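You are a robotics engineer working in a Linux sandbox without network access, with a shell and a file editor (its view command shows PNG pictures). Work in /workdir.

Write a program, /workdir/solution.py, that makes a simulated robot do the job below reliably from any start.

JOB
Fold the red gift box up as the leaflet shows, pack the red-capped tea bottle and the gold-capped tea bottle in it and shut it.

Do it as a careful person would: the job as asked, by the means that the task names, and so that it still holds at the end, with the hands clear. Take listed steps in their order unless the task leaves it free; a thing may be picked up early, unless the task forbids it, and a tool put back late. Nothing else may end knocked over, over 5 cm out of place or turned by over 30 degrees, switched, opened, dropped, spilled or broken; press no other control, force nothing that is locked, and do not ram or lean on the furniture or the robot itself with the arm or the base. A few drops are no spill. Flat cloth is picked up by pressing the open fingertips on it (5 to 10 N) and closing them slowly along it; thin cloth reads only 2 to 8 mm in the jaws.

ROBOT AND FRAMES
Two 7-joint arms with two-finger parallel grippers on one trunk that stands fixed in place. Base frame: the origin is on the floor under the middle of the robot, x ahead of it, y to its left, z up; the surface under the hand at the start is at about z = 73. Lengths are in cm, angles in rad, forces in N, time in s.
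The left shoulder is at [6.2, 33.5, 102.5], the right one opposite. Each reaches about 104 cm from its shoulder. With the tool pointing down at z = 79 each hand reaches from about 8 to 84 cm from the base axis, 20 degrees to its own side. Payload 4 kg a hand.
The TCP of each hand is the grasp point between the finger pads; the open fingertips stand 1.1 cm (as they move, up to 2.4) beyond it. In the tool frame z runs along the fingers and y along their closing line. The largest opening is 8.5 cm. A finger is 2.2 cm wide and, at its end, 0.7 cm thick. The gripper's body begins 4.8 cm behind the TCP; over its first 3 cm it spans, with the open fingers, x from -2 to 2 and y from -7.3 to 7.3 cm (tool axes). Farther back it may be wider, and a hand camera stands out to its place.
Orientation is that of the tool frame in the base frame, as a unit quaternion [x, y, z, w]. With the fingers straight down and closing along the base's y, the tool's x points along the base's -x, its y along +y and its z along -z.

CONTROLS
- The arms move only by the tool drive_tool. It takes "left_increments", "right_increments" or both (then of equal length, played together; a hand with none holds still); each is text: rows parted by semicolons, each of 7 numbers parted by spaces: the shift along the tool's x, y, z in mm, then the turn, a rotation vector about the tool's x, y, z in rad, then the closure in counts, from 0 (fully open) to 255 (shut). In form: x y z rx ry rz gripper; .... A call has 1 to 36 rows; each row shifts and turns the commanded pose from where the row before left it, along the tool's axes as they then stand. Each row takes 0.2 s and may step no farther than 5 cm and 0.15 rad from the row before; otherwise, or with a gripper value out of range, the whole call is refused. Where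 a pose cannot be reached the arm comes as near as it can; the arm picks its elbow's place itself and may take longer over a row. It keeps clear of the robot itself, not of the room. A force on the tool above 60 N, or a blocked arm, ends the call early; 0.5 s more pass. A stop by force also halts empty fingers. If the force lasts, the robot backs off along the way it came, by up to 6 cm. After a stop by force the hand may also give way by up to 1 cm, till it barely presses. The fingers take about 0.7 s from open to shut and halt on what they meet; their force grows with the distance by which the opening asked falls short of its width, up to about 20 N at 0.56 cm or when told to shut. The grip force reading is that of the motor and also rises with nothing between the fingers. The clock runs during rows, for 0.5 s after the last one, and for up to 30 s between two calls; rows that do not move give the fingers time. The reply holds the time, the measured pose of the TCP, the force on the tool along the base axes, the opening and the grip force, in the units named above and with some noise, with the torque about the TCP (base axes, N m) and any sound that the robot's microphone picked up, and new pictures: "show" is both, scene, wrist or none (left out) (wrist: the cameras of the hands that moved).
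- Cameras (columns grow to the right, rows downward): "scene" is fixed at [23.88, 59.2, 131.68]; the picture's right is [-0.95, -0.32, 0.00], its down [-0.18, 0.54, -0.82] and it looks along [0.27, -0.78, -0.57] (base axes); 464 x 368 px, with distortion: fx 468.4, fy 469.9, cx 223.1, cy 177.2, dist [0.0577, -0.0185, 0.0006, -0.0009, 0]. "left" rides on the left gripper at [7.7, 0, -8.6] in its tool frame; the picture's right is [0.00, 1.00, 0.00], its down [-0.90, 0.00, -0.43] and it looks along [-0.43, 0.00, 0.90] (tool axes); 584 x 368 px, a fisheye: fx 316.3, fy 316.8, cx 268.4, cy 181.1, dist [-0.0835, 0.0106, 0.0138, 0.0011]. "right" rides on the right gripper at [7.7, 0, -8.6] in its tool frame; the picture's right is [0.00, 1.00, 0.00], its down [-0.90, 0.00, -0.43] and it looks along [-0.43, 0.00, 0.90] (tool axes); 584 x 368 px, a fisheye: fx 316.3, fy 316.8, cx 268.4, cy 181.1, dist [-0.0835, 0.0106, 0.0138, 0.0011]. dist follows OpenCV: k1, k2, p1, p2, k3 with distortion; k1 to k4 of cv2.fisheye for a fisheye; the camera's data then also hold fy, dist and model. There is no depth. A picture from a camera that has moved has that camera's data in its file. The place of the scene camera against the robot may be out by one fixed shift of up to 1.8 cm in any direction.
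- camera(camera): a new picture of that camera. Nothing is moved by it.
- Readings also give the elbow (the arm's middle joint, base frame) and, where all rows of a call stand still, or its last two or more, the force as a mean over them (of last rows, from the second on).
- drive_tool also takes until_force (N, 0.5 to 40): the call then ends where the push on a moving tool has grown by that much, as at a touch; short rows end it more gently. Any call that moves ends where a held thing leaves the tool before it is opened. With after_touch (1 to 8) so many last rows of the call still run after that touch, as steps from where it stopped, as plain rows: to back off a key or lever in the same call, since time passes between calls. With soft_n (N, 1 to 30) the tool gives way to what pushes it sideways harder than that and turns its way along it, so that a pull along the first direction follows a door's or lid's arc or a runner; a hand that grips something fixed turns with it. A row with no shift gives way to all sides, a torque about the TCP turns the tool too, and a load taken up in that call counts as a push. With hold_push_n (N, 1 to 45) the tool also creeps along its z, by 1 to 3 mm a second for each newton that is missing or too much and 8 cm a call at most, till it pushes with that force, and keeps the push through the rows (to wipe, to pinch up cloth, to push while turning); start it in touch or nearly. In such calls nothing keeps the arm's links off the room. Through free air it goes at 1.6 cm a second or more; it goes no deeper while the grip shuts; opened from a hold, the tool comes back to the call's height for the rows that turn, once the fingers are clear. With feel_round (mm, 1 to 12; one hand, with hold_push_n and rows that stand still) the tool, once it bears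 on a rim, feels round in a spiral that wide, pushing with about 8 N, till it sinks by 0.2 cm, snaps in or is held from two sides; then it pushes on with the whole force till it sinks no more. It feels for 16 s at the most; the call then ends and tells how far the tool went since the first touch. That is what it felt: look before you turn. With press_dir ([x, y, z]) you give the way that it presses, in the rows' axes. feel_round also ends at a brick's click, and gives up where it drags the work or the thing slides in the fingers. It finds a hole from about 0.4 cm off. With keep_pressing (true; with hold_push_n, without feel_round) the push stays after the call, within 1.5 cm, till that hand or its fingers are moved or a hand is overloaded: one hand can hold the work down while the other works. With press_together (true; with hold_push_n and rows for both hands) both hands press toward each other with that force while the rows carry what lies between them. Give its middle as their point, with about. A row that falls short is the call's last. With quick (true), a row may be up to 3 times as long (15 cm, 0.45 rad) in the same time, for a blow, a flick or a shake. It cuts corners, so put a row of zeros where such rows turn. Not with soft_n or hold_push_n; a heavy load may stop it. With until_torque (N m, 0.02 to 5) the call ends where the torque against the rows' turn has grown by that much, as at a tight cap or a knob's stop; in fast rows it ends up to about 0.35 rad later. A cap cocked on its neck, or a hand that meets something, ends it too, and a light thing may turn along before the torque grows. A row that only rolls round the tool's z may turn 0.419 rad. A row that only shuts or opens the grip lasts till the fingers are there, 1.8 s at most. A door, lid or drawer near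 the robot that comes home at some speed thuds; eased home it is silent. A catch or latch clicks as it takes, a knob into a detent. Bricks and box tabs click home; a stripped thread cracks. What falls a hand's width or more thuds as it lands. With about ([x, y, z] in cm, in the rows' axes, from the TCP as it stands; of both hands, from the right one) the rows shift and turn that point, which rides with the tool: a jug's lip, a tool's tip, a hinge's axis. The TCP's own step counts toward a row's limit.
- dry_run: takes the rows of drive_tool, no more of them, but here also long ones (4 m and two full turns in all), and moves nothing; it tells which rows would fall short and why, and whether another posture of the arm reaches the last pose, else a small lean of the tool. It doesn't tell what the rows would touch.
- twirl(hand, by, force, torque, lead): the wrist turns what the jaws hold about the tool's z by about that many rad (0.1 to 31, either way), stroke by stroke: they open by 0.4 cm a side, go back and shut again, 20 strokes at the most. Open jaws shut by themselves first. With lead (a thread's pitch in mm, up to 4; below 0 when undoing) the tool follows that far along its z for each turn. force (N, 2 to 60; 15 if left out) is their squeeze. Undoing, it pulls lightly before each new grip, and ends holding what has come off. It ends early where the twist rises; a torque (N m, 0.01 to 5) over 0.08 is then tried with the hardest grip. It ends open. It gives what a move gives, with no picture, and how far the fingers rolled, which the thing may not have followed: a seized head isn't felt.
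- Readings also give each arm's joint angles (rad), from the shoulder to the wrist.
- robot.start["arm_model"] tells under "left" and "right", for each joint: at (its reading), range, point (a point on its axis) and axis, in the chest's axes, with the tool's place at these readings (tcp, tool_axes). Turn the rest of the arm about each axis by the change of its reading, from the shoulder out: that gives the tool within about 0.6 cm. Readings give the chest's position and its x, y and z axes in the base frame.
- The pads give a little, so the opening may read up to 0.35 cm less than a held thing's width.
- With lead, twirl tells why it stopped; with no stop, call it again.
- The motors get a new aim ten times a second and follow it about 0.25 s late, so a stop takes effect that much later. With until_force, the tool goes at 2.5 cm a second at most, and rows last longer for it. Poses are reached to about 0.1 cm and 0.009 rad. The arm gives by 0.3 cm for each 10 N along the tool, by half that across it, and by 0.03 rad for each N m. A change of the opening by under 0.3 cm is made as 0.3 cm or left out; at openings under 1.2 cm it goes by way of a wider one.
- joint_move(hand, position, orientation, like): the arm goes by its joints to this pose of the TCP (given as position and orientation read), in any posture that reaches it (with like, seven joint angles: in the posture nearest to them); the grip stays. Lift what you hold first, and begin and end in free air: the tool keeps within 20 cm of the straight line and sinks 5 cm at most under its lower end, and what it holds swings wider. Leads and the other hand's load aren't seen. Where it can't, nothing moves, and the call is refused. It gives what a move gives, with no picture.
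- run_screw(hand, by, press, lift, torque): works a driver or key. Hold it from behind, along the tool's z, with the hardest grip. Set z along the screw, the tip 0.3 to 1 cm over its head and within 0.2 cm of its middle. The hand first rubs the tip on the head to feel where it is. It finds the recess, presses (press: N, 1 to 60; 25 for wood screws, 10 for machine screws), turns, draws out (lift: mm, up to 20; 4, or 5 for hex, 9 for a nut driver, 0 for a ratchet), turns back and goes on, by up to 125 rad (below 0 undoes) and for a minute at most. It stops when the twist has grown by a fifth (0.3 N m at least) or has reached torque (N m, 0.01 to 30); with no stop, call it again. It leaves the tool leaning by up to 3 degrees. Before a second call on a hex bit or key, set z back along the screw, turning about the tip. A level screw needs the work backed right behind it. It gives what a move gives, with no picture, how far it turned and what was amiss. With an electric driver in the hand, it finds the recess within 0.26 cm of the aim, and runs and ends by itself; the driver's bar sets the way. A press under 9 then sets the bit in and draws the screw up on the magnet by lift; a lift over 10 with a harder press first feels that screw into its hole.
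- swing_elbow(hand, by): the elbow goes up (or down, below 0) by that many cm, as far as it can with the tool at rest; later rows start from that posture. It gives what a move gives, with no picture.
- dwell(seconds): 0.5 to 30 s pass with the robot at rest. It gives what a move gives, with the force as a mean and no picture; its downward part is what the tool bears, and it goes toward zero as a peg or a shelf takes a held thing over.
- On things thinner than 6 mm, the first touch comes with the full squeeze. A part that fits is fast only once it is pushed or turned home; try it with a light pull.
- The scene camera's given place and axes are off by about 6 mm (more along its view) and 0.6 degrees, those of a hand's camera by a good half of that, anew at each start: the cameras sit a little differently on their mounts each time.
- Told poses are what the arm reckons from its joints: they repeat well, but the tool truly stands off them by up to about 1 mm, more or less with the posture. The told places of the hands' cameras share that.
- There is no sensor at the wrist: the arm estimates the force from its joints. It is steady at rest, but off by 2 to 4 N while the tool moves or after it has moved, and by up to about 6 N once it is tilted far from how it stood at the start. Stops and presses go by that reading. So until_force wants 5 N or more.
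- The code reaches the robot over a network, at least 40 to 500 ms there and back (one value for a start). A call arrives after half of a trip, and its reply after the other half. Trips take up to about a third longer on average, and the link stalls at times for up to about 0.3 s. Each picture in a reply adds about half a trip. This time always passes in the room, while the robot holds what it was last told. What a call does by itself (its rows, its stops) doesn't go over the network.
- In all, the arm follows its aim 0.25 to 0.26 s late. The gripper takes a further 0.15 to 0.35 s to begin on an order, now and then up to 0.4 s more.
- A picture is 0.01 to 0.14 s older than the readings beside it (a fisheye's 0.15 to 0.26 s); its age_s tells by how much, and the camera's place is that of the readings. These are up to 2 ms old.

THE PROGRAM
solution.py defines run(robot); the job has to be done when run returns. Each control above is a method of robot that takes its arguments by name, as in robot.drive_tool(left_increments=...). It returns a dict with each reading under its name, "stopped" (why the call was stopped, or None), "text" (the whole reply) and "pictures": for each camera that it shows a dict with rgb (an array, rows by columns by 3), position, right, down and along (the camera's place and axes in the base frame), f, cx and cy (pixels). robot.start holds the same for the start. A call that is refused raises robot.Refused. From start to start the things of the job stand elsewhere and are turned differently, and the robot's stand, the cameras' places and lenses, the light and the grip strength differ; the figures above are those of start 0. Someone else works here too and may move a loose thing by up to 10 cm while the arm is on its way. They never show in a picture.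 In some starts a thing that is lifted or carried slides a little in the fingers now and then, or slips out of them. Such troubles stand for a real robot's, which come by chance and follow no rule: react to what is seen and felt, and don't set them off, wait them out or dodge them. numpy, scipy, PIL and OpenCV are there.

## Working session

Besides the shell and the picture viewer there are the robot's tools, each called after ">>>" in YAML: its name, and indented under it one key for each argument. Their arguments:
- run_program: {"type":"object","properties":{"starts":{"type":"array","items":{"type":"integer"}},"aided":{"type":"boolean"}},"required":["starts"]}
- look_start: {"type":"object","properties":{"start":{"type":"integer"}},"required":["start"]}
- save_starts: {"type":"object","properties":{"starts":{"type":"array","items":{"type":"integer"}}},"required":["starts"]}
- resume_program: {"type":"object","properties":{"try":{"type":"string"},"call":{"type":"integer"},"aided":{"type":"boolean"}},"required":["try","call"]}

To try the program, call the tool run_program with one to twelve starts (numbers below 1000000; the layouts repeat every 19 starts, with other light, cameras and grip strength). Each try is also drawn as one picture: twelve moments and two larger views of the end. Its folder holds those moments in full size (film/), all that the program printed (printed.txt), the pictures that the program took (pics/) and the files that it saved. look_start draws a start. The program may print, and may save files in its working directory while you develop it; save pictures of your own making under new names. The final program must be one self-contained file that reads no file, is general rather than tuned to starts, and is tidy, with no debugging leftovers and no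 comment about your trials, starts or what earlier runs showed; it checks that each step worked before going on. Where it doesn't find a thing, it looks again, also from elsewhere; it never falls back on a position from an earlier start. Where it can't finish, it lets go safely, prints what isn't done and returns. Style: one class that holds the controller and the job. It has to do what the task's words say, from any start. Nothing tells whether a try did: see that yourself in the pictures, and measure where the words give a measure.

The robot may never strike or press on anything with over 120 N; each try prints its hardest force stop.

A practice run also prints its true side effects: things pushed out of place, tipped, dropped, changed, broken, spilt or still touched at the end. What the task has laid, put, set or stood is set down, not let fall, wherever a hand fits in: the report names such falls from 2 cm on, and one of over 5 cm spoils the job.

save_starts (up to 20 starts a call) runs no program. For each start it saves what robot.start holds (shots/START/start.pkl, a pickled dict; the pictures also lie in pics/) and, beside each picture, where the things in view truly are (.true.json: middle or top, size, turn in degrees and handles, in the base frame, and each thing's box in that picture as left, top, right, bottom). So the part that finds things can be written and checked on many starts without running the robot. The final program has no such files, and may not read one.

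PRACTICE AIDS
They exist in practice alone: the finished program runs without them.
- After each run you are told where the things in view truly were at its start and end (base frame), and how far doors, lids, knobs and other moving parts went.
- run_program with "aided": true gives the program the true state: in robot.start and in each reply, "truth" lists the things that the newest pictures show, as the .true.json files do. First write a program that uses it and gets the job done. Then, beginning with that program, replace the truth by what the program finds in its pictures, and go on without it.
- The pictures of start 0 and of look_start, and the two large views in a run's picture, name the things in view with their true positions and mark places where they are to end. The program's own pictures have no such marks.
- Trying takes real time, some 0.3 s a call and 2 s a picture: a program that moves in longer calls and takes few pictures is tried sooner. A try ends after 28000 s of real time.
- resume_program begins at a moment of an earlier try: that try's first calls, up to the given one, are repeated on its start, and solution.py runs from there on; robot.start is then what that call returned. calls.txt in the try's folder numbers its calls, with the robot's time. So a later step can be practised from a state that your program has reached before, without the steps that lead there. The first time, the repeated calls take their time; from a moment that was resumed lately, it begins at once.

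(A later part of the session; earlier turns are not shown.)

```bash
cd /workdir; cat src/b_arm.py; cat src/c_see.py
```

```text
class GiftBoxPacker:
    """Moves the arms, finds the things and does the job. A step that goes wrong raises RuntimeError."""

    def __init__(self, robot):
        self.robot = robot
        self.readings = robot.start
        self.goal = {hand: (*self.pose(hand), closure(robot.start[hand + '_opening'])) for hand in SIDE}
        self.carrying = False
        self.clicks = 0
        self.place = np.array([48., 0., -90.])              # x, y and yaw of the box frame
        self.folds = dict.fromkeys(PANELS, 0.)
        self.mounts = {hand: np.zeros(6) for hand in SIDE}  # shift and turn of each camera on its mount
        self.bottles = {}
        self.free = None
        self.far = None

    # ------------------------------------------------------------------ the arms

    def pose(self, hand):
        turn = Rotation.from_quat(self.readings[hand + '_orientation']).as_matrix()
        return np.array(self.readings[hand + '_position'], float), turn

    def opening(self, hand):
        return self.readings[hand + '_opening']

    def force(self, hand):
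        return np.array(self.readings[hand + '_contact_force'], float)

    def to_base(self, points, place=None):
        x, y, yaw = self.place if place is None else place
        return np.asarray(points, float) @ rot(Z, yaw).T + [x, y, TABLE]

    def key(self, tip, turn, opening=0, offset=(0, 0, 0), place=None):
        """The key that puts the middle of the fingertips, or a point that far off it, at a spot in the box frame."""
        turn = rot(Z, (self.place if place is None else place)[2]) @ turn
        return self.to_base(tip, place) - turn @ (offset + overhang(opening) * Z), turn, closure(opening)

    def against(self, point, normal, turn, press=0.):
        """The key that sets the shut fingertips against a face."""
        return self.key(point + normal * (depth(turn, -normal) - press), turn)

    def move(self, hand, *keys, **options):
        self.drive({hand: keys}, **options)

    def drive(self, paths, step=4., turn=.14, still=0, **options):
        """Lead hands through their keys together, in rows of at most `step` cm and `turn` rad, then `still` rows."""
        rows = {hand: [self.goal[hand]] for hand in paths}
        for i in range(max(map(len, paths.values()))):
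            legs = {hand: (rows[hand][-1], keys[min(i, len(keys) - 1)]) for hand, keys in paths.items()}
            count = 1
            for hand, (start, end) in legs.items():
                turns = Rotation.from_matrix([between(hand, start, end, share)[1] for share in np.linspace(0, 1, 9)])
                sweep = 8 * (turns[:-1].inv() * turns[1:]).magnitude().max()
                count = max(count, int(np.ceil(max(np.linalg.norm(end[0] - start[0]) / step, sweep / turn) - 1e-6)))
            for hand, (start, end) in legs.items():
                rows[hand] += [between(hand, start, end, j / count) for j in range(1, count + 1)]
        self.play({hand: keys[1:] + keys[-1:] * still for hand, keys in rows.items()}, **options)

    def play(self, rows, show='none', exact=True, **options):
        """Send rows of keys as increments. Only a stop that was asked for ends them without an error."""
        remaining = max(map(len, rows.values()))
        increments = {}
        for hand, keys in rows.items():
            lines = []
            for key in keys[:36]:
                position, turn, _ = self.goal[hand]
                row = [*turn.T @ (key[0] - position) * 10, *Rotation.from_matrix(turn.T @ key[1]).as_rotvec()]
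                lines.append(' '.join(f'{value:.5f}' for value in row) + f' {key[2]}')
                self.goal[hand] = key
            increments[hand + '_increments'] = '; '.join(lines)
        try:
            self.readings = self.robot.drive_tool(show=show if remaining <= 36 else 'none', **increments, **options)
        except self.robot.Refused as refusal:
            self.resync()
            raise RuntimeError(f'a move was refused ({refusal})') from refusal
        stop, text = self.readings['stopped'] or '', self.readings['text']
        self.clicks += ' '.join(re.findall(r'heard:.*', text)).count('click')
        if exact and 'out of reach' in text:
            raise RuntimeError('a pose was out of reach')
        if stop:
            self.resync()
        if 'left the tool' in stop and not self.carrying:       # card that springs off a finger counts as that, too
            done = int(re.search(r'stopped in row (\d+)', text).group(1)) - 1
            self.drive({hand: keys[done:] for hand, keys in rows.items()}, show=show, exact=exact, **options)
        elif stop and 'as was asked' not in stop:
            raise RuntimeError(stop)
        elif not stop and remaining > 36:
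            self.play({hand: keys[36:] for hand, keys in rows.items()}, show, exact, **options)

    def resync(self):
        """After a stop, the robot counts increments from where the hands are."""
        self.goal = {hand: (*self.pose(hand), key[2]) for hand, key in self.goal.items()}

    def wait(self, seconds):
        self.readings = self.robot.dwell(seconds=seconds)

    def rise(self, keys):
        """Bring hands to keys high over the table, straight up at first."""
        self.drive({hand: [lifted(self.goal[hand], 24), key] for hand, key in keys.items()}, exact=False)

    def straighten(self, keys):
        """Take up keys in free air with the arms in their usual posture."""
        for hand, (position, turn, grip) in keys.items():
            for shift in (0 * X, 5 * X, 6 * Z, 8 * (X + Z)):
                try:
                    self.readings = self.robot.joint_move(
                        hand=hand, position=list(position + shift), like=POSTURE,
                        orientation=list(Rotation.from_matrix(turn).as_quat()))
                except self.robot.Refused:
                    continue
                self.goal[hand] = (position + shift, turn, grip)
                if self.readings['stopped']:
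                    self.resync()
                break

    def withdraw(self):
        """Let go of the card and take both hands up from the work."""
        for hand in SIDE:
            key = self.goal[hand]
            if key[0][2] < TABLE + 24:
                if .1 < self.opening(hand) < 3:
                    key = gripping(key, 3.5)
                back = (key[0] - 3 * key[1][:, 2] + 3 * Z, key[1], key[2])
                try:
                    self.move(hand, key, key, key, back, lifted(back, 24), step=1.5, exact=False)
                except RuntimeError as trouble:
                    print(f'The {hand} hand could not withdraw fully: {trouble}.')

    # ------------------------------------------------------------------ seeing

    def outlines(self, folds):
        frames, result = {None: (np.eye(3), np.zeros(3))}, {}
        for name, (parent, pivot, axis, outline) in PANELS.items():
            (turn, shift), fold = frames[parent], rot(axis, folds[name])
            frames[name] = turn @ fold, shift + turn @ (pivot - fold @ pivot)
            result[name] = outline @ frames[name][0].T + frames[name][1]
        return result

    def views(self):
        return dict(self.readings['pictures'])

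    def take(self, keys):
        self.drive({hand: [key] for hand, key in keys.items()}, still=1, show='wrist')
        return self.views()

    def lookout(self, hand, heading=-90):
        target = self.to_base([0, 6, 3])
        eye = target + ([-8, 24, 40] if hand == 'left' else [2, -24, 40])
        return viewpoint(eye, target, heading)

    def look(self, *panels, hands=SIDE):
        keys = {hand: self.lookout(hand) for hand in hands}
        self.rise(keys)
        self.straighten(keys)
        self.locate(self.take(keys), panels)

    def approach(self, paths):
        self.drive(paths, still=1, show='wrist')
        self.check_unmoved(self.views())

    def survey(self):
        keys = {hand: self.lookout(hand) for hand in SIDE}
        self.rise({hand: gripping(lifted(key, 33)) for hand, key in self.goal.items()})
        self.straighten(keys)
        self.locate(self.take(keys), ())
        self.locate(self.take({hand: self.lookout(hand) for hand in SIDE}), ())
        self.locate(self.take({hand: self.lookout(hand, 120 * side - 90) for hand, side in SIDE.items()}), ())
        views = self.take({hand: viewpoint(np.array([50, -33 * side, 124]), [58, -38 * side, TABLE])
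                           for hand, side in SIDE.items()})
        self.map_table(views)
```

```bash
cd /workdir; cat src/d_fold.py
```

```text
    # ------------------------------------------------------------------ creasing the blank

    def hold(self, hand, spot, turn, opening):
        """Press the card onto the table with the fingertips; returns the keys that lift the hand off again."""
        down = self.key([*spot, BOARD + depth(turn, -Z, opening)], turn, opening)
        self.move(hand, raised(down, 12), raised(down, 1.5), still=1)
        self.move(hand, raised(down, -1.6), step=.6, still=1)
        return raised(down, 2), raised(down, 14)

    def prise(self, hand, pivot, axis, edge, turn, top=55, preload=1.3):
        """Raise a flat flap by pushing on its free edge with the shut fingers and carrying it along its arc."""
        inward = np.cross(axis, Z)

        def at(angle, push, height=0.):
            return self.key(swing(pivot, axis, angle, [*edge, 0])[0] + inward * (push - 1.1) + Z * height, turn)

        first = np.degrees(.4 / ((pivot - [*edge, 0]) @ inward))
        self.move(hand, at(0, -1.3, 8), at(0, -1.3, 1), still=1)
        self.move(hand, at(0, -1.2, .3), at(0, -1, -.15), at(0, preload - .3, -.12), step=.5, still=2)
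        self.move(hand, at(first, preload - .3), step=.3, still=2)      # a small lift first takes the edge off the table
        self.move(hand, at(first, -1), step=1, still=1)
        self.move(hand, at(0, -1, -.15), at(0, preload, -.12), step=.5, still=2)
        self.move(hand, *[at(angle, preload) for angle in np.linspace(0, top, 13)[1:]], step=.4, still=1)

    def crease(self, hand, panel, edge, turn, top, preload=1.3, follow=0):
        """Prise a flap up and hold it folded over to the top angle, so that it springs back to about upright."""
        _, pivot, axis, _ = PANELS[panel]
        inward = np.cross(axis, Z)
        self.prise(hand, pivot, axis, edge, turn, preload=preload)

        def at(angle):
            leaning = rot(axis, -follow * np.clip((angle - 85) / 50, 0, 1)) @ turn
            return self.against(*folded(panel, [angle], [*edge, 0] + 1.4 * inward), leaning, .2)

        self.move(hand, *map(at, np.linspace(85, top, 7)), step=.7)
        self.wait(6)
        clear = self.key([*edge, 6] + inward, turn)
        self.move(hand, *map(at, np.linspace(top, 80, 5)[1:]), clear, raised(clear, 8), step=2)

    def front_hand(self):
        """The hand on the side where the front wall lies, unless that is too near to its shoulder."""
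        hand = 'right' if np.cos(np.radians(self.place[2])) > 0 else 'left'
        edge = self.to_base([5 * SIDE[hand], -15, 0])[:2]
        return hand if np.linalg.norm(edge - SHOULDER[hand]) > 28 else OTHER[hand]

    def fold_front_wall(self):
        hand = self.front_hand()
        side, holding = SIDE[hand], aim(0, lean(25, 0, -1))
        self.approach({OTHER[hand]: [self.key([0, 1.5, 20], holding, OPEN)],
                       hand: [self.key([11 * side, -16, 22], aim(0))]})
        off = self.hold(OTHER[hand], (0, 1.5), holding, OPEN)
        self.crease(hand, 'front wall', (5 * side, -13.35), aim(0), 136)
        self.move(hand, self.key([11 * side, -13, 20], aim(0)))
        self.move(OTHER[hand], *off)

    def slide_box(self, hand, target):
        """Pinch the raised front wall and slide the box to a place, clear of the platform and the leaflet's stand."""
        side, start = SIDE[hand], self.place.copy()
        way = np.array([*(target - start)[:2], wrap(target[2] - start[2])])
        heading = min((90, -90), key=lambda heading: max(abs(wrap(yaw + 90 + heading - 35 * side))
                                                         for yaw in (start[2], target[2])))

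        def at(height, opening, place):
            point = folded('front wall', [82], (5 * side, -6.7 - height, MID))[0]
            return self.key(point, aim(heading, lean(8, 0, 1)), opening, place=place)

        places = [start + share * way for share in np.linspace(0, 1, 13)[1:]]
        corners = np.vstack([folded_outline for folded_outline in self.outlines(self.folds).values()])
        for place in places[:-1]:
            ahead = corners @ rot(Z, place[2])[0]
            place[0] = max(min(place[0], self.far - 3 - ahead.max()), PLATFORM - ahead.min())
        self.approach({hand: [at(16, 4, start)]})
        self.move(hand, at(8, 4, start), at(3, 4, start), still=1)
        self.move(hand, at(3, 0, start))
        if not .05 < self.opening(hand) < 1:
            raise RuntimeError('the front wall is not between the fingers')
        self.move(hand, *[at(3, 0, place) for place in places], step=1.5, turn=.06, still=1)
        self.place = places[-1]
        self.move(hand, at(3, 4, self.place))
        self.move(hand, at(16, 4, self.place))

    def crease_tuck(self):
        holding = aim(0, lean(30, 0, 1))
        self.approach({'left': [self.key([-12, 30, 14], aim(0))], 'right': [self.key([8, 8, 20], holding, OPEN)]})
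        off = self.hold('right', (2.5, 18.3), holding, OPEN)
        self.crease('left', 'tuck', (-4, 32.5), aim(0), 175, follow=20)
        self.drive({'left': [self.key([-16, 26, 18], aim(0))], 'right': off})

    def crease_wing(self, hand):
        side = SIDE[hand]
        turn, holding = aim(-90 * side), aim(-90 * side, lean(25, side, 0))
        self.approach({hand: [self.key([17 * side, 21.5, 16], turn)],
                       OTHER[hand]: [self.key([-9 * side, 18, 16], holding, 7)]})
        off = self.hold(OTHER[hand], (-2 * side, 18.3), holding, 7)
        self.crease(hand, hand + ' wing', (14.1 * side, 21.5), turn, 158, preload=1.1, follow=20)
        self.move(OTHER[hand], *off)

    def fold_back_wall(self):
        """Lift the lid by its tuck until the back wall's crease gives, then push both over from behind."""
        holding, u = aim(0, lean(46, -1, -.25)), -2

        def pinch(angle, opening, back=2.6):
            turn = rot(X, 8 + .72 * angle)
            tip = folded('back wall', [angle], (u, 26.45, MID))[0] + back * turn[:, 2]
            return self.key(tip, turn @ aim(90), opening)

        def edge(angle):
            return self.key(folded('back wall', [angle], (u, 26.6, 0))[0] + [0, .8, -3], aim(0))

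        def face(angle, radius):
            return self.against(*folded('back wall', [angle], (u, 6.7 + radius, 0)), aim(0))

        self.approach({'left': [pinch(0, 4, 14)], 'right': [self.key([18, -1, 18], holding)]})
        self.move('left', pinch(0, 4, 8), pinch(0, 4), still=1)
        self.move('left', pinch(0, 0))
        if not .05 < self.opening('left') < 1:
            raise RuntimeError('the tuck is not between the fingers')
        off = self.hold('right', (14, 0), holding, 0)
        self.move('left', *[pinch(angle, 0) for angle in (5, 10, 15, 20, 25, 32, 39, 46, 53, 60)], step=1.5, still=1)
        self.wait(3)
        self.move('left', *[pinch(angle, 0) for angle in (45, 35, 28)], step=2, still=1)
        self.move('left', pinch(28, 4))
        self.move('left', pinch(28, 4, 12))
        self.move('left', *[self.key([u, v, z], aim(0)) for v, z in ((24, 22), (28, 18), (28, 2))])
        over = [face(105, 17), face(120, 15), face(130, 12), face(136, 9)]
        self.move('left', *map(edge, (15, 22, 30, 42, 55, 70, 85)), *over, step=1.5)
        self.wait(6)
        self.move('left', *over[2::-1], face(90, 17), edge(70), edge(62), step=2.5)
        self.drive({'left': [self.key([-22, 18, 24], aim(0))], 'right': [off[0], self.key([22, -1, 18], holding)]})

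    def fold_ears(self, hand):
        side = SIDE[hand]
        holding = aim(-90 * side, lean(18, side, 0))
        self.approach({hand: [self.key([20 * side, 0, 22], aim(-60 * side, tilt(.3 * side, 0)))],
                       OTHER[hand]: [self.key([-9 * side, -1, 24], holding, 6)]})
        off = self.hold(OTHER[hand], (-3 * side, -.5), holding, 6)
        for wall, end in (('back', 1), ('front', -1)):
            def at(angle, gap=0., height=0.):
                point, normal = folded(f'{hand} {wall} ear', [angle, self.folds[wall + ' wall'] + 2],
                                       (14.1 * side, 9 * end, 0))
                heading, u, v = (np.interp(angle, [0, 90, 155], values)
                                 for values in ((0, 80, 90 + 10 * end), (.35, .65, .85), (.22, .05, -.22)))
                return self.against(point + height * Z, normal, aim(-side * heading, tilt(side * u, end * v)), .1 - gap)

            if self.folds[f'{hand} {wall} ear'] < 72:
                self.move(hand, at(0, 5, 10), at(0, 4), at(0, 2), still=1)
                self.move(hand, *map(at, [*np.linspace(0, 90, 7), *np.linspace(90, 153, 6)[1:]]), step=.8)
                self.wait(6)
                self.move(hand, *map(at, (136, 119, 102, 85)), at(80, 2), at(80, 4, 9), step=2)
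        self.move(OTHER[hand], *off)

    def raise_inner_wall(self, hand):
        side = SIDE[hand]
        turn, holding = aim(-90 * side), aim(90 * side, lean(3, side, 0))
        pivot, axis = np.array([16.6 * side, 0, MID]), -side * Y

        def at(angle):
            leaning = aim(-90 * side, lean(np.interp(angle, [40, 60, 90, 110], [0, 15, 35, 42]), -side, 0))
            return self.against(*swing(pivot, axis, angle, (22.1 * side, 0, 0)), leaning, .2)

        self.approach({hand: [self.key([27 * side, 0, 16], turn)],
                       OTHER[hand]: [self.key([-2 * side, -6, 24], aim(0), 7),
                                     self.key([10 * side, -2, 16], holding, 7)]})
        off = self.hold(OTHER[hand], (11.9 * side, 0), holding, 7)
        self.prise(hand, pivot, axis, (23.55 * side, 0), turn, top=40)
        self.move(hand, *map(at, (60, 75, 90, 100, 112)), step=.7)
        self.wait(5)
        self.move(hand, at(90), at(60), self.key([26 * side, 0, 5], turn), self.key([28 * side, 0, 16], turn), step=2)
        self.move(OTHER[hand], *off, self.key([0, -6, 24], aim(0), 6))

    def raise_outer_wall(self, hand):
        """Crease the inner wall right over, so that it stays square, and prise the outer wall up by its far edge."""
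        side, panel = SIDE[hand], hand + ' outer wall'
        turn, holding = aim(-90 * side), aim(-90 * side, lean(18, side, 0))

        def over(angle):
            pivot = np.array([16.6 * side, 0, MID + .35 * angle / 180])
            return self.against(*swing(pivot, -side * Y, angle, (21.8 * side, 0, 0)),
                                aim(-90 * side, lean(15, -side, 0)), .2)

        def edge(angle, push):
            return self.key(folded(panel, [angle], (16.85 * side, 0, 0))[0] + side * (1.1 - push) * X, turn)

        def face(angle):
            return self.key(folded(panel, [angle], (16.2 * side, 0, 0))[0] + side * .6 * X, turn)

        self.approach({hand: [self.key([28 * side, 0, 16], turn)],
                       OTHER[hand]: [self.key([-9 * side, -2, 24], holding, 6)]})
        off = self.hold(OTHER[hand], (-3.5 * side, 0), holding, 5)
        self.move(hand, self.key([25 * side, 0, 4], turn), over(50), still=1)
        self.move(hand, *map(over, np.linspace(70, 170, 7)), step=.8)
        self.wait(6)
        self.move(hand, *map(over, (150, 125, 100, 85)), self.key([19.5 * side, 0, 3], turn), step=2)
        self.move(hand, edge(0, -1), edge(0, .9), step=.5, still=2)
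        self.move(hand, *[edge(angle, 1) for angle in (8, 16, 24, 32, 42)], step=.4, still=1)
        self.move(hand, *map(face, (52, 60, 68, 74)), step=.5)
        self.wait(5)
        self.move(hand, face(60), edge(45, 0), self.key([21 * side, 0, 5], turn), self.key([25 * side, 0, 9], turn),
                  step=1.5)
        self.drive({OTHER[hand]: off, hand: [self.key([20 * side, -6, 20], aim(0))]})

    # ------------------------------------------------------------------ locking the ends

    def brace_walls(self):
        """Hold the back and front wall upright with the left hand on their ears; returns the keys that take it off."""
        opening, pushing = 6.3, aim(0, tilt(.5, -.25))
        clear = self.key([-18, -2, 20], aim(-90, lean(40, 1, 0)), opening)
        waiting = self.key([6, -14, 16], pushing)

        def at(v, z, roll=10, u=-9.5):
            turn = rot(X, -roll) @ rot(Z, 5) @ aim(-90, lean(78, 1, 0))
            return self.key([u, v, z], turn, opening, (-1.1, -opening / 2, -2))

        def push(angle):
            return self.against(*folded('front wall', [angle], (-6, -12, 0)), pushing, .2)

        self.approach({'left': [clear], 'right': [waiting]})
        self.move('left', at(5, 11, u=-16), at(6, 8, u=-13), at(6, 7.9), still=1)
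        self.move('left', at(6, 6.9), at(4.6, 6.6), at(3.25, 6.1), at(3.25, 5.6), step=.3, still=1)
        self.move('right', self.key([0, -14, 14], pushing), push(50), still=1)
        self.move('right', push(70), push(91), step=.5, still=1)
        self.move('left', at(3.25, 5.1, 0), turn=.04, still=2)
        self.move('right', push(60), waiting)
        self.folds.update({'front wall': 90, 'back wall': 90})
        return raised(self.goal['left'], 4.5), clear

    def fold_lid_back(self):
        """Crease the lid backwards, which takes its wings out of the way of the end walls."""
        def at(angle, gap=0.):
            turn = rot(Z, 22) @ aim(0, lean(np.interp(angle, [0, 95], [58, 15]), 0, 1))
            return self.against(*folded('lid', [-angle, 90], (-1, 19.35, BOARD), Z), turn, .1 - gap)

        self.move('right', self.key([5, -5, 18], rot(Z, 22) @ aim(0, lean(30, 0, 1))), at(0, 6.5), at(0, 1.5), still=1)
        self.move('right', *map(at, np.linspace(0, 95, 10)), step=.8, until_force=18)
        self.wait(6)
        self.move('right', *map(at, np.linspace(95, 30, 5)), at(30, 5), self.key([14, -6, 20], aim(0, lean(20, 0, 1))),
                  step=2)

    def roll_wall(self, hand):
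        """Take the outer and inner wall between the fingers and shut them round the ears."""
        side = SIDE[hand]

        def outer_finger(u, z, angle, opening, back):
            turn = rot(X, 38 * back) @ aim(0, lean(angle, -side, 0))
            return self.key([side * u, .5, z], turn, opening, (0, side * opening / 2, 0))

        def raising(wall, radius, angle, back):
            u, _, z = folded('right outer wall', [wall], (9.62 + radius, 0, 0))[0]
            return outer_finger(u, z, angle, OPEN, back)

        def rolling(bend, radius, z, back):
            top = np.interp(bend, [135, 180], [0, 75])
            point, normal = folded('right inner wall', [bend - top, top, 90], (17.02 + radius, 0, 0))
            span = np.array([9.72 - point[0], (point[2] - z) / np.cos(np.radians(38 * back))])
            return outer_finger(9.72, z, np.degrees(np.arctan2(span[1], span[0])), np.linalg.norm(span), back)

        self.move(hand, outer_finger(26, 16, 30, OPEN, 0), outer_finger(26, 7, 45, OPEN, 0),
                  outer_finger(19, 3.6, 50, OPEN, 0), raising(45, 5.4, 50, 0), still=1)
        self.move(hand, raising(60, 5.2, 50, .15), raising(75, 5, 48, .3), raising(89, 4.6, 45, .5), step=.7, still=1)
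        for stage in ((90, 4.8, 4.6, .7), (105, 4.8, 4.3, .8), (120, 4.6, 4, .9), (135, 4.4, 3.8, 1),
                      (150, 4.2, 3.6, 1), (170, 4, 3.2, 1)):
            self.move(hand, rolling(*stage), step=.5, turn=.08, still=2, until_force=30)
        self.latch_wall(hand)

    def latch_wall(self, hand):
        """Pinch the doubled wall lightly and press on its top with the palm till both tabs click into their slots."""
        turn, u = rot(X, 38) @ aim(0), 9.28 * SIDE[hand]

        def astride(z, opening, step=.3, still=3):
            self.move(hand, self.key([u, .5, z], turn, opening), step=step, still=still)

        astride(3, 0, step=.5)
        astride(1.8, 0)
        self.clicks = 0
        for opening in (.8, .9, .72, .64):
            astride(1.9, 1.8)
            astride(1.8, opening)
            for z in (.8, .1, -.4):
                if self.clicks < 2:
                    astride(z, opening)
            astride(2, opening, step=1, still=1)
            if self.clicks >= 2:
                break
        astride(2.8, 4)
        self.move(hand, self.key([u, -4, 9], turn, 4), self.key([20 * SIDE[hand], -4, 18], aim(0), 4))
        if self.clicks >= 2:
            self.locked.add(hand)

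    def lock_right_end(self):
        off = self.brace_walls()
        if self.folds['lid'] > -35:
            self.fold_lid_back()
        self.look('lid', hands=['right'])
        if self.folds['lid'] > -35:
            raise RuntimeError('the lid does not stay back')
        self.roll_wall('right')
        self.move('left', *off)

    def lock_left_end(self):
        down = self.key([9.3, 0, 7], aim(-90, lean(20, -1, 0)))
        self.approach({'right': [raised(down, 10)]})
        self.move('right', raised(down, 1.5), still=1)
        self.move('right', raised(down, -1), step=.6, still=1)
        self.roll_wall('left')
        self.move('right', raised(down, 2), raised(down, 12))

    def shut_lid(self):
        """The right hand brings the lid over while the left holds the box, then steers the tuck inside the wall."""
        def leaning(angle):
            return aim(0, tilt(np.interp(angle, [-58, 30], [.5, .25]), np.interp(angle, [-58, -10], [-.2, 0])))

        def edge(angle, gap=0., back=0.):
            tip = folded('lid', [angle, 90], (3.5, 26.45, 0))[0] + (.9 + gap) * Y + leaning(angle)[:, 2] * (2.2 - back)
            return self.key(tip, leaning(angle))

        def face(angle, gap=0.):
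            return self.against(*folded('lid', [angle, 90], (3.5, 24.7, 0)), leaning(angle), -gap)

        def tuck(angle, gap=0.):
            return self.against(*folded('tuck', [angle, 54, 90], (-4.5, 31.4, 0)), guiding, -gap)

        def guide(v, z):
            return self.against(np.array([-4.5, v, z]), unit([0, -1, .2]), guiding)

        start, guiding = self.folds['lid'], aim(90, tilt(-.35, -.55))
        down = self.key([-10.2, -4.5, 7], aim(90, lean(10, 1, 0)))
        if start < 30:
            self.approach({'right': [edge(start, 2.5, 10)], 'left': [raised(down, 10)]})
            self.drive({'right': [edge(start, 2)], 'left': [raised(down, 1.5)]}, still=1)
            self.move('left', raised(down, -.6), step=.6, still=1)
            self.move('right', *map(edge, np.linspace(start, 0, 7)), face(15), face(30), face(45), step=1.5, still=1)
            self.move('left', raised(down, 1.5))
        else:
            self.approach({'right': [raised(face(45), 8)]})
            self.move('right', face(45), step=1.5)
        first = min(self.folds['tuck'], 95) - 5
        self.move('left', self.key([-14, -9, 15], aim(90, lean(20, 1, .5))))
        self.drive({'right': [face(56)], 'left': [tuck(first, 3.5)]}, step=2, still=1)
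        self.move('left', *map(tuck, np.linspace(first, 105, 6)), guide(-5.2, 9.6), step=.6, still=1)
        for angle, v, z in ((59, -5.1, 9.4), (62, -5.1, 9.1), (65, -5.2, 8.9), (68, -5.4, 8.8), (71, -5.7, 8.8)):
            self.drive({'right': [face(angle)], 'left': [guide(v, z)]}, step=.4, still=1)
        self.move('left', guide(-9, 9.5), guide(-12, 16), self.key([-22, -10, 26], aim(45)))
        self.move('right', face(76), face(81), face(85), step=.4, still=2, until_force=18)
        if self.readings['stopped']:
            raise RuntimeError('the tuck stands on the front wall')
        self.move('right', face(88), face(90), face(92), face(94), step=.4, still=2, until_force=25)
        self.wait(5)
        self.move('right', face(90, 2), face(90, 14), step=1)
```

```bash
cd /workdir; cat src/e_bottle.py src/f_job.py src/z_dev.py src/r.py; cat /tmp/r.py; cat dev/sub.py dev/last.sh
```

```text
    # ------------------------------------------------------------------ the bottles

    def pick(self, hand, name):
        """Grip a standing bottle by its cap from above; returns a function that gives keys for carrying it."""
        distance = np.linalg.norm(self.bottles[name] - SHOULDER[hand])
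        turn = aim(-90, lean(np.clip(1.5 * (distance - 55), 0, 45), 1, 0))

        def over(spot, height, opening=0):
            return np.array([*spot[:2], TABLE + CAP_HEIGHT + .1 + height]) - .6 * turn[:, 2], turn, closure(opening)

        for _ in range(4):
            expected = self.bottles[name]
            self.move(hand, over(expected, 12, OPEN), still=1, show='wrist')
            self.find_bottle(name, self.views(), expected)
            if np.linalg.norm(self.bottles[name] - expected) < 1.5:
                break
        self.move(hand, over(self.bottles[name], 5, OPEN), over(self.bottles[name], 0, OPEN), still=1)
        self.move(hand, over(self.bottles[name], 0))
        if abs(self.opening(hand) - CAP_WIDTH) > .5:
            self.move(hand, over(self.bottles[name], 0, OPEN))
            raise RuntimeError(f'the {name} cap is not between the fingers')
        return over

    def carry(self, hand, name, spots, heights, floor=0.):
        """Take a standing bottle through spots, low over what is there, and stand it at the last."""
        over = self.pick(hand, name)
        self.carrying = True
        try:
            self.move(hand, over(self.bottles[name], .8), *map(over, spots, heights), step=2.5, still=1)
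            self.move(hand, over(spots[-1], floor), step=.4, still=1)
        finally:
            self.carrying = False
        self.bottles[name] = np.array(spots[-1][:2])
        self.move(hand, over(spots[-1], floor, 6))
        self.move(hand, over(spots[-1], 9, 6))

    def bottle_hand(self, name):
        return 'left' if self.bottles[name][1] > 0 else 'right'

    def park(self, name, spot):
        self.carry(self.bottle_hand(name), name, [spot], [.8])

    def stand_in_box(self, name, spot):
        hand = self.bottle_hand(name)
        beside, inside = self.to_base([15 * SIDE[hand], spot[1] - 1, 0]), self.to_base([*spot, 0])
        self.carry(hand, name, [beside, beside, inside, inside], [.8, 8.6, 8.6, 1], BOARD)

    def lay_down(self, spot, v):
        """Tip a bottle that stands in the box over by its cap, till it lies along the box at v."""
        def at(angle, opening=CAP_WIDTH, back=0.):
            late = np.clip((angle - 45) / 45, 0, 1)
            cap = [np.interp(angle, [0, 50, 90], [spot[0], -6.2, BOTTLE_HEIGHT / 2 - CAP_HEIGHT]),
                   spot[1] + late * (v - spot[1]),
                   BOARD + np.interp(angle, [0, 10, 80, 90], [0, .4, .4, 0])
                   + CAP_HEIGHT * np.cos(np.radians(angle)) + BOTTLE_RADIUS * np.sin(np.radians(angle))]
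            turn = rot(Y, -angle) @ rot(Z, -15 * np.sign(v) * late) @ np.column_stack([Z, Y, -X])
            return gripping(self.key(cap + turn[:, 2] * (1 - back), turn, CAP_WIDTH), opening)

        self.move('right', raised(at(0, 6, 8), 8), at(0, 6, 8), at(0, 6), still=1)
        self.move('right', at(0, 0))
        if abs(self.opening('right') - CAP_WIDTH) > .5:
            self.move('right', at(0, 6), at(0, 6), at(0, 6, 8))
            raise RuntimeError('the cap is not between the fingers')
        self.move('right', *[at(angle, 0) for angle in (*np.arange(7.5, 60, 7.5), *range(60, 80, 5), 80, 85, 90)],
                  step=1.2, turn=.1, still=1)
        self.move('right', at(90, 4.6), still=2)
        self.move('right', at(90, 4.6, 5), at(90, 4.6, 14), step=2)

    # ------------------------------------------------------------------ the job

    def attempt(self, what, step, done, *panels):
        """Do a step and look, till it is seen to have worked."""
        for _ in range(4):
            if done():
                return
            try:
                step()
            except RuntimeError as trouble:
                print(f'While trying to {what}: {trouble}.')
                self.withdraw()
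            self.look(*panels)
        if not done():
            raise RuntimeError(f'could not {what}')

    def fold(self, what, step, least):
        """Attempt a step that has to leave panels standing at least at these angles."""
        self.attempt(what, step, lambda: all(self.folds[panel] > angle for panel, angle in least.items()), *least)

    def shift(self, hand, x, y):
        target = np.array([x, y, -90.])
        self.attempt('slide the box into place', lambda: self.slide_box(hand(), target),
                     lambda: np.linalg.norm((self.place - target)[:2]) < 2 and abs(wrap(self.place[2] + 90)) < 4)

    def clear_table(self):
        for name in self.bottles:
            spot = self.parking_spot(name)
            if np.linalg.norm(spot - self.bottles[name]) > 3:
                self.park(name, spot)
        self.look()

    def form_box(self):
        self.fold('fold the front wall up', self.fold_front_wall, {'front wall': 58})
        self.shift(self.front_hand, min(38, self.far - 40), 6)
        self.fold('crease the tuck', self.crease_tuck, {'tuck': 75})
        for hand in SIDE:
            self.fold(f'crease the {hand} wing', lambda: self.crease_wing(hand), {hand + ' wing': 75})
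        self.fold('fold the back wall up', self.fold_back_wall, {'back wall': 55})
        self.shift(lambda: 'right', min(50, self.far - 18), 0)
        for hand in ('right', 'left'):
            self.fold(f'fold the {hand} ears in', lambda: self.fold_ears(hand),
                      {hand + ' back ear': 72, hand + ' front ear': 72})
        for hand, lock in (('right', self.lock_right_end), ('left', self.lock_left_end)):
            self.fold(f'raise the {hand} inner wall', lambda: self.raise_inner_wall(hand), {hand + ' inner wall': 40})
            self.fold(f'raise the {hand} outer wall', lambda: self.raise_outer_wall(hand),
                      {hand + ' outer wall': 28, hand + ' inner wall': 75})
            self.attempt(f'lock the {hand} end', lock, lambda: hand in self.locked)

    def pack(self):
        names = sorted(self.bottles, key=lambda name: self.bottles[name][1])
        for name, spot, v in zip(names, ((5, .5), (5, -3.2)), (3, -2.7)):
            self.stand_in_box(name, spot)
            self.look()
            self.lay_down(spot, v)
            self.look()

    def run(self):
        self.locked = set()
        self.survey()
        self.clear_table()
        self.form_box()
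        self.pack()
        self.attempt('shut the lid', self.shut_lid, lambda: self.folds['lid'] > 84, 'lid')


def run(robot):
    GiftBoxPacker(robot).run()


import sys, pickle, traceback
np.set_printoptions(precision=2, suppress=True, linewidth=200)
SHORT = {'red gift box ': '', 'lid wing': 'wing', ' flap': ''}
ABBR = {'left ': 'L', 'right ': 'R', 'front ': 'f', 'back ': 'b', 'outer wall': 'out', 'inner wall': 'in', 'wall top': 'top'}
EDGES = {(31.9, -11.8): 20, (48.9, 3.2): 26, (46.3, 5.5): 29, (44.4, 3.2): 27.5, (49.6, -1.2): 29, (44.6, -0.3): 29, (38.4, -10.1): 25, (44.2, 6.6): 30.5, (40.4, 4.7): 25.5, (42.7, 0.8): 31, (50.4, 1.8): 33.5, (49.8, -4.0): 35, (41.5, 5.2): 25, (51.6, -1.8): 36, (49.0, 5.0): 27, (49.3, -1.0): 35, (40.5, -5.6): 24.5, (42.8, -6.0): 29, (43.7, 0.8): 29.5}
def log(*a):
    with open('log.txt', 'a') as f: print(*a, file=f)
def abbr(n):
    for a, b in ABBR.items(): n = n.replace(a, b)
    return n
class Tap:
    """logs each call"""
    def __init__(s, robot): s.r = robot; s.start = robot.start; s.Refused = robot.Refused; s.n = 0; s.job = None; s.seen = {}; s.true = {}; s.take(robot.start)
    def take(s, r):
        for t in r.get('truth') or []:
            n = t['name']
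            for a, b in SHORT.items(): n = n.replace(a, b)
            s.true[n] = t
    def changes(s):
        out = []
        for n, t in s.true.items():
            if 'now' in t and n in PANELS:
                if abs(t['now'] - s.seen.get(n, 0)) > 1.4: out.append('%s=%.0f' % (abbr(n), t['now'])); s.seen[n] = t['now']
            elif n == 'red gift box' or n.endswith('tea bottle'):
                x = np.array([*t['centre'], t['yaw'] / 5 if 'box' in n else 0, t['tilt'] / 5])
                if np.abs(x - s.seen.get(n, 0)).max() > .15:
                    out.append('%s@%.1f,%.1f,%s%s' % ('' if 'box' in n else n[:3], *t['centre'][:2], '%.0f' % t['yaw'] if 'box' in n else '%.1f' % t['centre'][2], ' t%.0f' % t['tilt'] if t['tilt'] > .5 else '')); s.seen[n] = x
        return ' '.join(sorted(out))
    def call(s, name, **kw):
        where = [f for f in traceback.extract_stack()[:-2] if f.name not in ('play', 'drive', 'move', '<lambda>', 'astride', 'wait')][-1]
        try: r = getattr(s.r, name)(**kw)
        except s.r.Refused as e: log('   ! refused', name, e); raise
        s.n += 1; s.take(r); j = s.job; B = rot(Z, j.place[2]); parts = []
        for h in SIDE:
            if h + '_increments' in kw or kw.get('hand') == h:
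                R = Rotation.from_quat(r[h + '_orientation']).as_matrix(); o = r[h + '_opening']
                tip = B.T @ (np.array(r[h + '_position']) + R[:, 2] * overhang(o) - j.to_base([0, 0, 0])); q = np.array(r[h + '_joint angles'])
                lim = np.array([3.05, 2.2, 3.05, 2.53, 3.05, 2.04, 3.05]) - np.abs(q)
                parts.append('%s(%.1f %.1f %.1f) F(%.0f %.0f %.0f)%s%s%s' % (h[0].upper(), *tip, *B.T @ r[h + '_contact_force'], ' o%.2f' % o if .1 < o < 8.3 else '', ' J%d=%.2f' % (lim.argmin() + 1, q[lim.argmin()]) if lim.min() < .2 else '', ' elb%.0f' % r[h + '_elbow'][2] if r[h + '_elbow'][2] < 100 else ''))
        log('[%d %.0fs] %s:%d' % (s.n, r.get('clock', 0), where.name, where.lineno), *parts, '|', s.changes())
        for l in r['text'].split('\n'):
            if l.strip() and not l.startswith(('left_', 'right_', 'clock', 'chest', 'left joints allow', 'right joints allow', 'stops so far', 'hardest press')): log('   !', l[:250])
        return r
    def drive_tool(s, **kw): return s.call('drive_tool', **kw)
    def joint_move(s, **kw): return s.call('joint_move', **kw)
    def dwell(s, **kw): return s.call('dwell', **kw)
    def camera(s, **kw): return s.call('camera', **kw)
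    def swing_elbow(s, **kw): return s.call('swing_elbow', **kw)
class Dev(GiftBoxPacker):
    def __init__(s, robot):
        super().__init__(Tap(robot)); s.robot.job = s; s.records = []; s.locked = set()
    def record(s, kind, **kw):
        s.records.append(dict(kind=kind, n=s.robot.n, hands=list(s.readings['pictures']), true=dict(s.robot.true), place=s.place.copy(), folds=dict(s.folds), **kw))
        with open('records.pkl', 'wb') as f: pickle.dump(s.records, f)
    def truth(s):
        T = s.robot.true; b = T['red gift box']
        return np.array([*b['centre'][:2], b['yaw']], float), {n: T[n]['now'] if n in T and 'now' in T[n] else s.folds[n] for n in PANELS}
    def locate(s, views, panels):
        s.record('look', panels=panels); s.place, s.folds = s.truth()
    def check_unmoved(s, views):
        s.record('hover')
        if np.linalg.norm((s.truth()[0] - s.place)[:2]) > 1: raise RuntimeError('the box has moved')
    def map_table(s, views):
        s.record('table'); b = s.truth()[0]
        s.far = 49 + EDGES[min(EDGES, key=lambda p: np.linalg.norm(p - b[:2]))]
        for n in ('red', 'gold'): s.find_bottle(n, views, None)
    def find_bottle(s, name, views, near):
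        s.record('bottle', name=name); s.bottles[name] = np.array(s.robot.true[name + '-capped tea bottle']['centre'][:2])
    def parking_spot(s, name): return np.array([63., 45 * np.sign(s.bottles[name][1])])
def run(robot):
    job = Dev(robot)
    try: job.run()
    except RuntimeError as e: log('FAILED', e); print('FAILED', e)
    log('END', job.robot.changes())
def resume(robot, closed=()):
    s = Dev(robot)
    for c in ('scene', 'left', 'right'): s.robot.camera(camera=c)
    s.place, s.folds = s.truth(); s.far = 76
    for h in SIDE:
        if s.goal[h][2] > 238 and s.opening(h) < .5: s.goal[h] = (*s.goal[h][:2], 255)
    return s
def state(s, tag, names, cams=('scene', 'right')):
    s.robot.true = {}
    for c in cams: s.robot.take(s.robot.r.camera(camera=c)); s.robot.n += 1
    T = s.robot.true
    log('    >>', tag, ' '.join('%s=%.1f' % (abbr(n), T[n]['now']) for n in names if n in T))
def run(robot):
    s = resume(robot); s.look()
    N = ['front wall', 'back wall', 'lid', 'tuck', 'left wing']
    L, T = s.folds['lid'], s.folds['tuck']
    def pinch(t, opening, back=2.6):
        turn = rot(X, L + t)
        return s.key(folded('lid', [L, 90], (2, 26.45, MID))[0] + back * turn[:, 2], turn @ aim(-90), opening)
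    s.move('right', pinch(T, 4, 12), pinch(T, 4), still=1); s.move('right', pinch(T, 0))
    s.move('right', *[pinch(t, 0) for t in np.linspace(T, 25, 8)], step=1, turn=.08); s.wait(4)
    s.move('right', pinch(55, 0), turn=.08); s.move('right', pinch(55, 4)); s.move('right', pinch(55, 4, 10)); s.look(); state(s, 'unbent', N, ('right',))
    s.shut_lid(); state(s, 'shut', N, ('right',)); s.wait(20); state(s, 'later', N, ('right',))
def sub(f,a,b):
    f='/workdir/src/'+f; s=open(f).read(); assert s.count(a)==1,(f,a[:60],s.count(a)); open(f,'w').write(s.replace(a,b))
#!/bin/bash
d=$(ls -d /workdir/runs/* | tail -${1:-1}); for x in $d; do echo "== $x"; cat $x/log.txt | cut -c1-${2:-260}; done; date
```

```bash
cd /workdir; ls runs | tail -12; ls runs/049_start14 runs/049_start14/pics | head -80; ls shots/0 shots/0/pics; cat shots/0/pics/000_scene.true.json | head -c 6000
```

```text
043_start5
044_start5
045_start5
046_start5
047_start5
048_start5
049_start0
049_start14
050_start14
051_start14
052_start14
053_start5
runs/049_start14:
calls.txt
film
film.png
log.txt
pics
printed.txt
records.pkl
solution.py

runs/049_start14/pics:
000_left.json
000_left.png
000_right.json
000_right.png
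000_scene.json
000_scene.png
006_left.json
006_left.png
006_right.json
006_right.png
007_left.json
007_left.png
007_right.json
007_right.png
008_left.json
008_left.png
008_right.json
008_right.png
010_left.json
010_left.png
010_right.json
010_right.png
011_left.json
011_left.png
020_right.json
020_right.png
033_left.json
033_left.png
033_right.json
033_right.png
034_left.json
034_left.png
034_right.json
034_right.png
058_left.json
058_left.png
058_right.json
058_right.png
059_left.json
059_left.png
073_left.json
073_left.png
073_right.json
073_right.png
074_left.json
074_left.png
074_right.json
074_right.png
096_left.json
096_left.png
096_right.json
096_right.png
097_left.json
097_left.png
097_right.json
097_right.png
118_left.json
118_left.png
118_right.json
118_right.png
119_left.json
119_left.png
119_right.json
119_right.png
139_left.json
139_left.png
139_right.json
139_right.png
140_left.json
shots/0:
pics
start.pkl

shots/0/pics:
000_left.json
000_left.png
000_left.true.json
000_right.json
000_right.png
000_right.true.json
000_scene.json
000_scene.png
000_scene.true.json
{"time_s": 0.0, "things": [{"name": "red gift box", "centre": [31.9, -11.8, 73.1], "size": [19.2, 13.4, 0.3], "yaw": -88.0, "tilt": 0, "foot_top_z": [73.0, 73.3], "box": [259, 181, 344, 256]}, {"name": "red-capped tea bottle", "centre": [47.5, 17.4, 80.3], "size": [5.8, 5.6, 14.6], "yaw": -165.0, "tilt": 0, "foot_top_z": [73.0, 87.6], "box": [142, 246, 187, 325]}, {"name": "red gift box inside", "top": [32.3, -11.8, 73.3], "size": [14.8, 10.7], "yaw": -88.0}, {"name": "gold-capped tea bottle", "centre": [58.3, -36.6, 80.3], "size": [5.8, 5.6, 14.6], "yaw": 162.0, "tilt": 0, "foot_top_z": [73.0, 87.6], "box": [203, 84, 228, 138]}, {"name": "gold bottle cap", "centre": [58.3, -36.6, 87.2], "size": [4.0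, 3.9, 1.6], "yaw": 162.0, "tilt": 0, "foot_top_z": [86.3, 88.0], "box": [216, 74, 224, 87]}, {"name": "red bottle cap", "centre": [47.5, 17.4, 87.2], "size": [4.0, 3.9, 1.6], "yaw": -165.0, "tilt": 0, "foot_top_z": [86.3, 88.0], "box": [146, 229, 176, 257]}, {"name": "red gift box left back ear", "centre": [41.4, 0.9, 73.1], "handles": [[40.9, 3.3, 73.1]], "moves": "turns", "axis": [1.0, 0.04, 0.0], "pivot": [41.7, -2.2, 73.1], "now": 0.0, "shut_open": [90.0, 0.0], "box": [221, 232, 258, 263]}, {"name": "red gift box right lid wing", "centre": [52.4, -22.1, 73.1], "handles": [[53.9, -24.5, 73.1]], "moves": "turns", "axis": [-1.0, -0.04, 0.0], "pivot": [52.0, -19.6, 73.1], "now": 0.0, "shut_open": [90.0, 0.0], "box": [193, 157, 246, 178]}, {"name": "red gift box right back ear", "centre": [42.3, -23.8, 73.1], "handles": [[42.0, -26.2, 73.1]], "moves": "turns", "axis": [-1.0, -0.04, 0.0], "pivot": [42.4, -20.7, 73.1], "now": 0.0, "shut_open": [90.0, 0.0], "box": [249, 162, 282, 181]}, {"name": "red gift box left lid wing", "centre": [51.6, -0.1, 73.1], "handles": [[52.9, 2.5, 73.1]], "moves": "turns", "axis": [1.0, 0.04, 0.0], "pivot": [51.4, -2.6, 73.1], "now": 0.0, "shut_open": [90.0, 0.0], "box": [162, 218, 224, 246]}, {"name": "red gift box right inner wall", "centre": [32.7, -32.1, 73.1], "handles": [[32.8, -34.6, 73.1]], "moves": "turns", "axis": [-1.0, -0.04, 0.0], "pivot": [32.5, -28.8, 73.1], "now": 0.0, "shut_open": [90.0, 0.0], "box": [286, 148, 346, 171]}, {"name": "red gift box left inner wall", "centre": [31.1, 8.5, 73.1], "handles": [[31.1, 11.0, 73.1]], "moves": "turns", "axis": [1.0, 0.04, 0.0], "pivot": [31.3, 5.2, 73.1], "now": 0.0, "shut_open": [90.0, 0.0], "box": [243, 270, 329, 318]}, {"name": "red gift box left wall top", "centre": [31.3, 4.9, 73.1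], "moves": "turns", "axis": [1.0, 0.04, 0.0], "pivot": [31.3, 4.5, 73.1], "now": 0.0, "shut_open": [90.0, 0.0], "box": [251, 267, 329, 285]}, {"name": "red gift box left outer wall", "centre": [31.4, 1.2, 73.1], "moves": "turns", "axis": [1.0, 0.04, 0.0], "pivot": [31.5, -2.2, 73.1], "now": 0.0, "shut_open": [90.0, 0.0], "box": [250, 240, 336, 285]}, {"name": "red gift box right wall top", "centre": [32.5, -28.5, 73.1], "moves": "turns", "axis": [-1.0, -0.04, 0.0], "pivot": [32.5, -28.1, 73.1], "now": 0.0, "shut_open": [90.0, 0.0], "box": [286, 162, 345, 173]}, {"name": "red gift box right outer wall", "centre": [32.4, -24.8, 73.1], "moves": "turns", "axis": [-1.0, -0.04, 0.0], "pivot": [32.3, -21.4, 73.1], "now": 0.0, "shut_open": [90.0, 0.0], "box": [279, 164, 347, 191]}]}
```

View /workdir/start0/pics/000_scene.png

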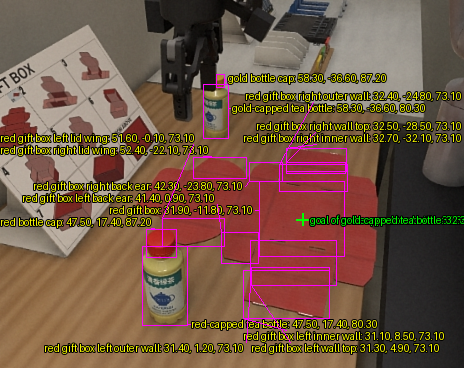

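```bash
cd /workdir; ls pics | head -50; cat runs/053_start5/log.txt | cut -c1-200 | tail -30; cat runs/049_start14/printed.txt | head -30; nproc; free -g
```

```text
a.png
lay.png
m.png
m1.png
m2.png
m_left.png
m_right.png
s.png
[1 0s] resume:882 | @50.8,-0.5,-91 Lfear=90 Lin=89 Lout=90 Ltop=91 Rbear=90 Rfear=90 Rin=90 Rout=90 Rtop=90 Rwing=94 gol@59.9,-43.1,80.3 lid=-58 red@60.1,43.1,80.3 tuck=99
   ! taken
[2 0s] resume:882 | 
   ! taken
[3 0s] resume:882 | 
   ! taken
[4 737s] rise:246 L(-17.2 -4.9 31.6) F(0 -2 1) R(17.5 3.1 32.4) F(1 0 -0) | Lwing=93
[5 743s] straighten:253 L(-17.2 -4.8 31.5) F(2 -2 -1) | 
[6 745s] straighten:253 R(17.6 3.0 32.4) F(1 0 -0) | 
[7 747s] take:290 L(-17.2 -4.8 31.5) F(2 -1 -1) R(17.7 3.0 32.4) F(1 0 -0) | 
[8 751s] run:899 R(2.0 16.1 15.7) F(2 -0 0) o4.00 | bwall=90
[9 752s] run:899 R(2.0 16.1 15.7) F(2 0 -0) o0.28 | 
[10 756s] run:900 R(2.1 17.9 16.2) F(-0 2 -0) o0.28 J6=1.85 | tuck=56
   ! right hand out of reach, approached as far as the arm can: row 14 (row 14: joint 4 at its end (1 is at the shoulder); short by 0.4 cm and 0.052 rad)
FAILED could not shut the lid
2
               total        used        free      shared  buff/cache   available
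Mem:               3           0           3           0           0           3
Swap:              0           0           0
```

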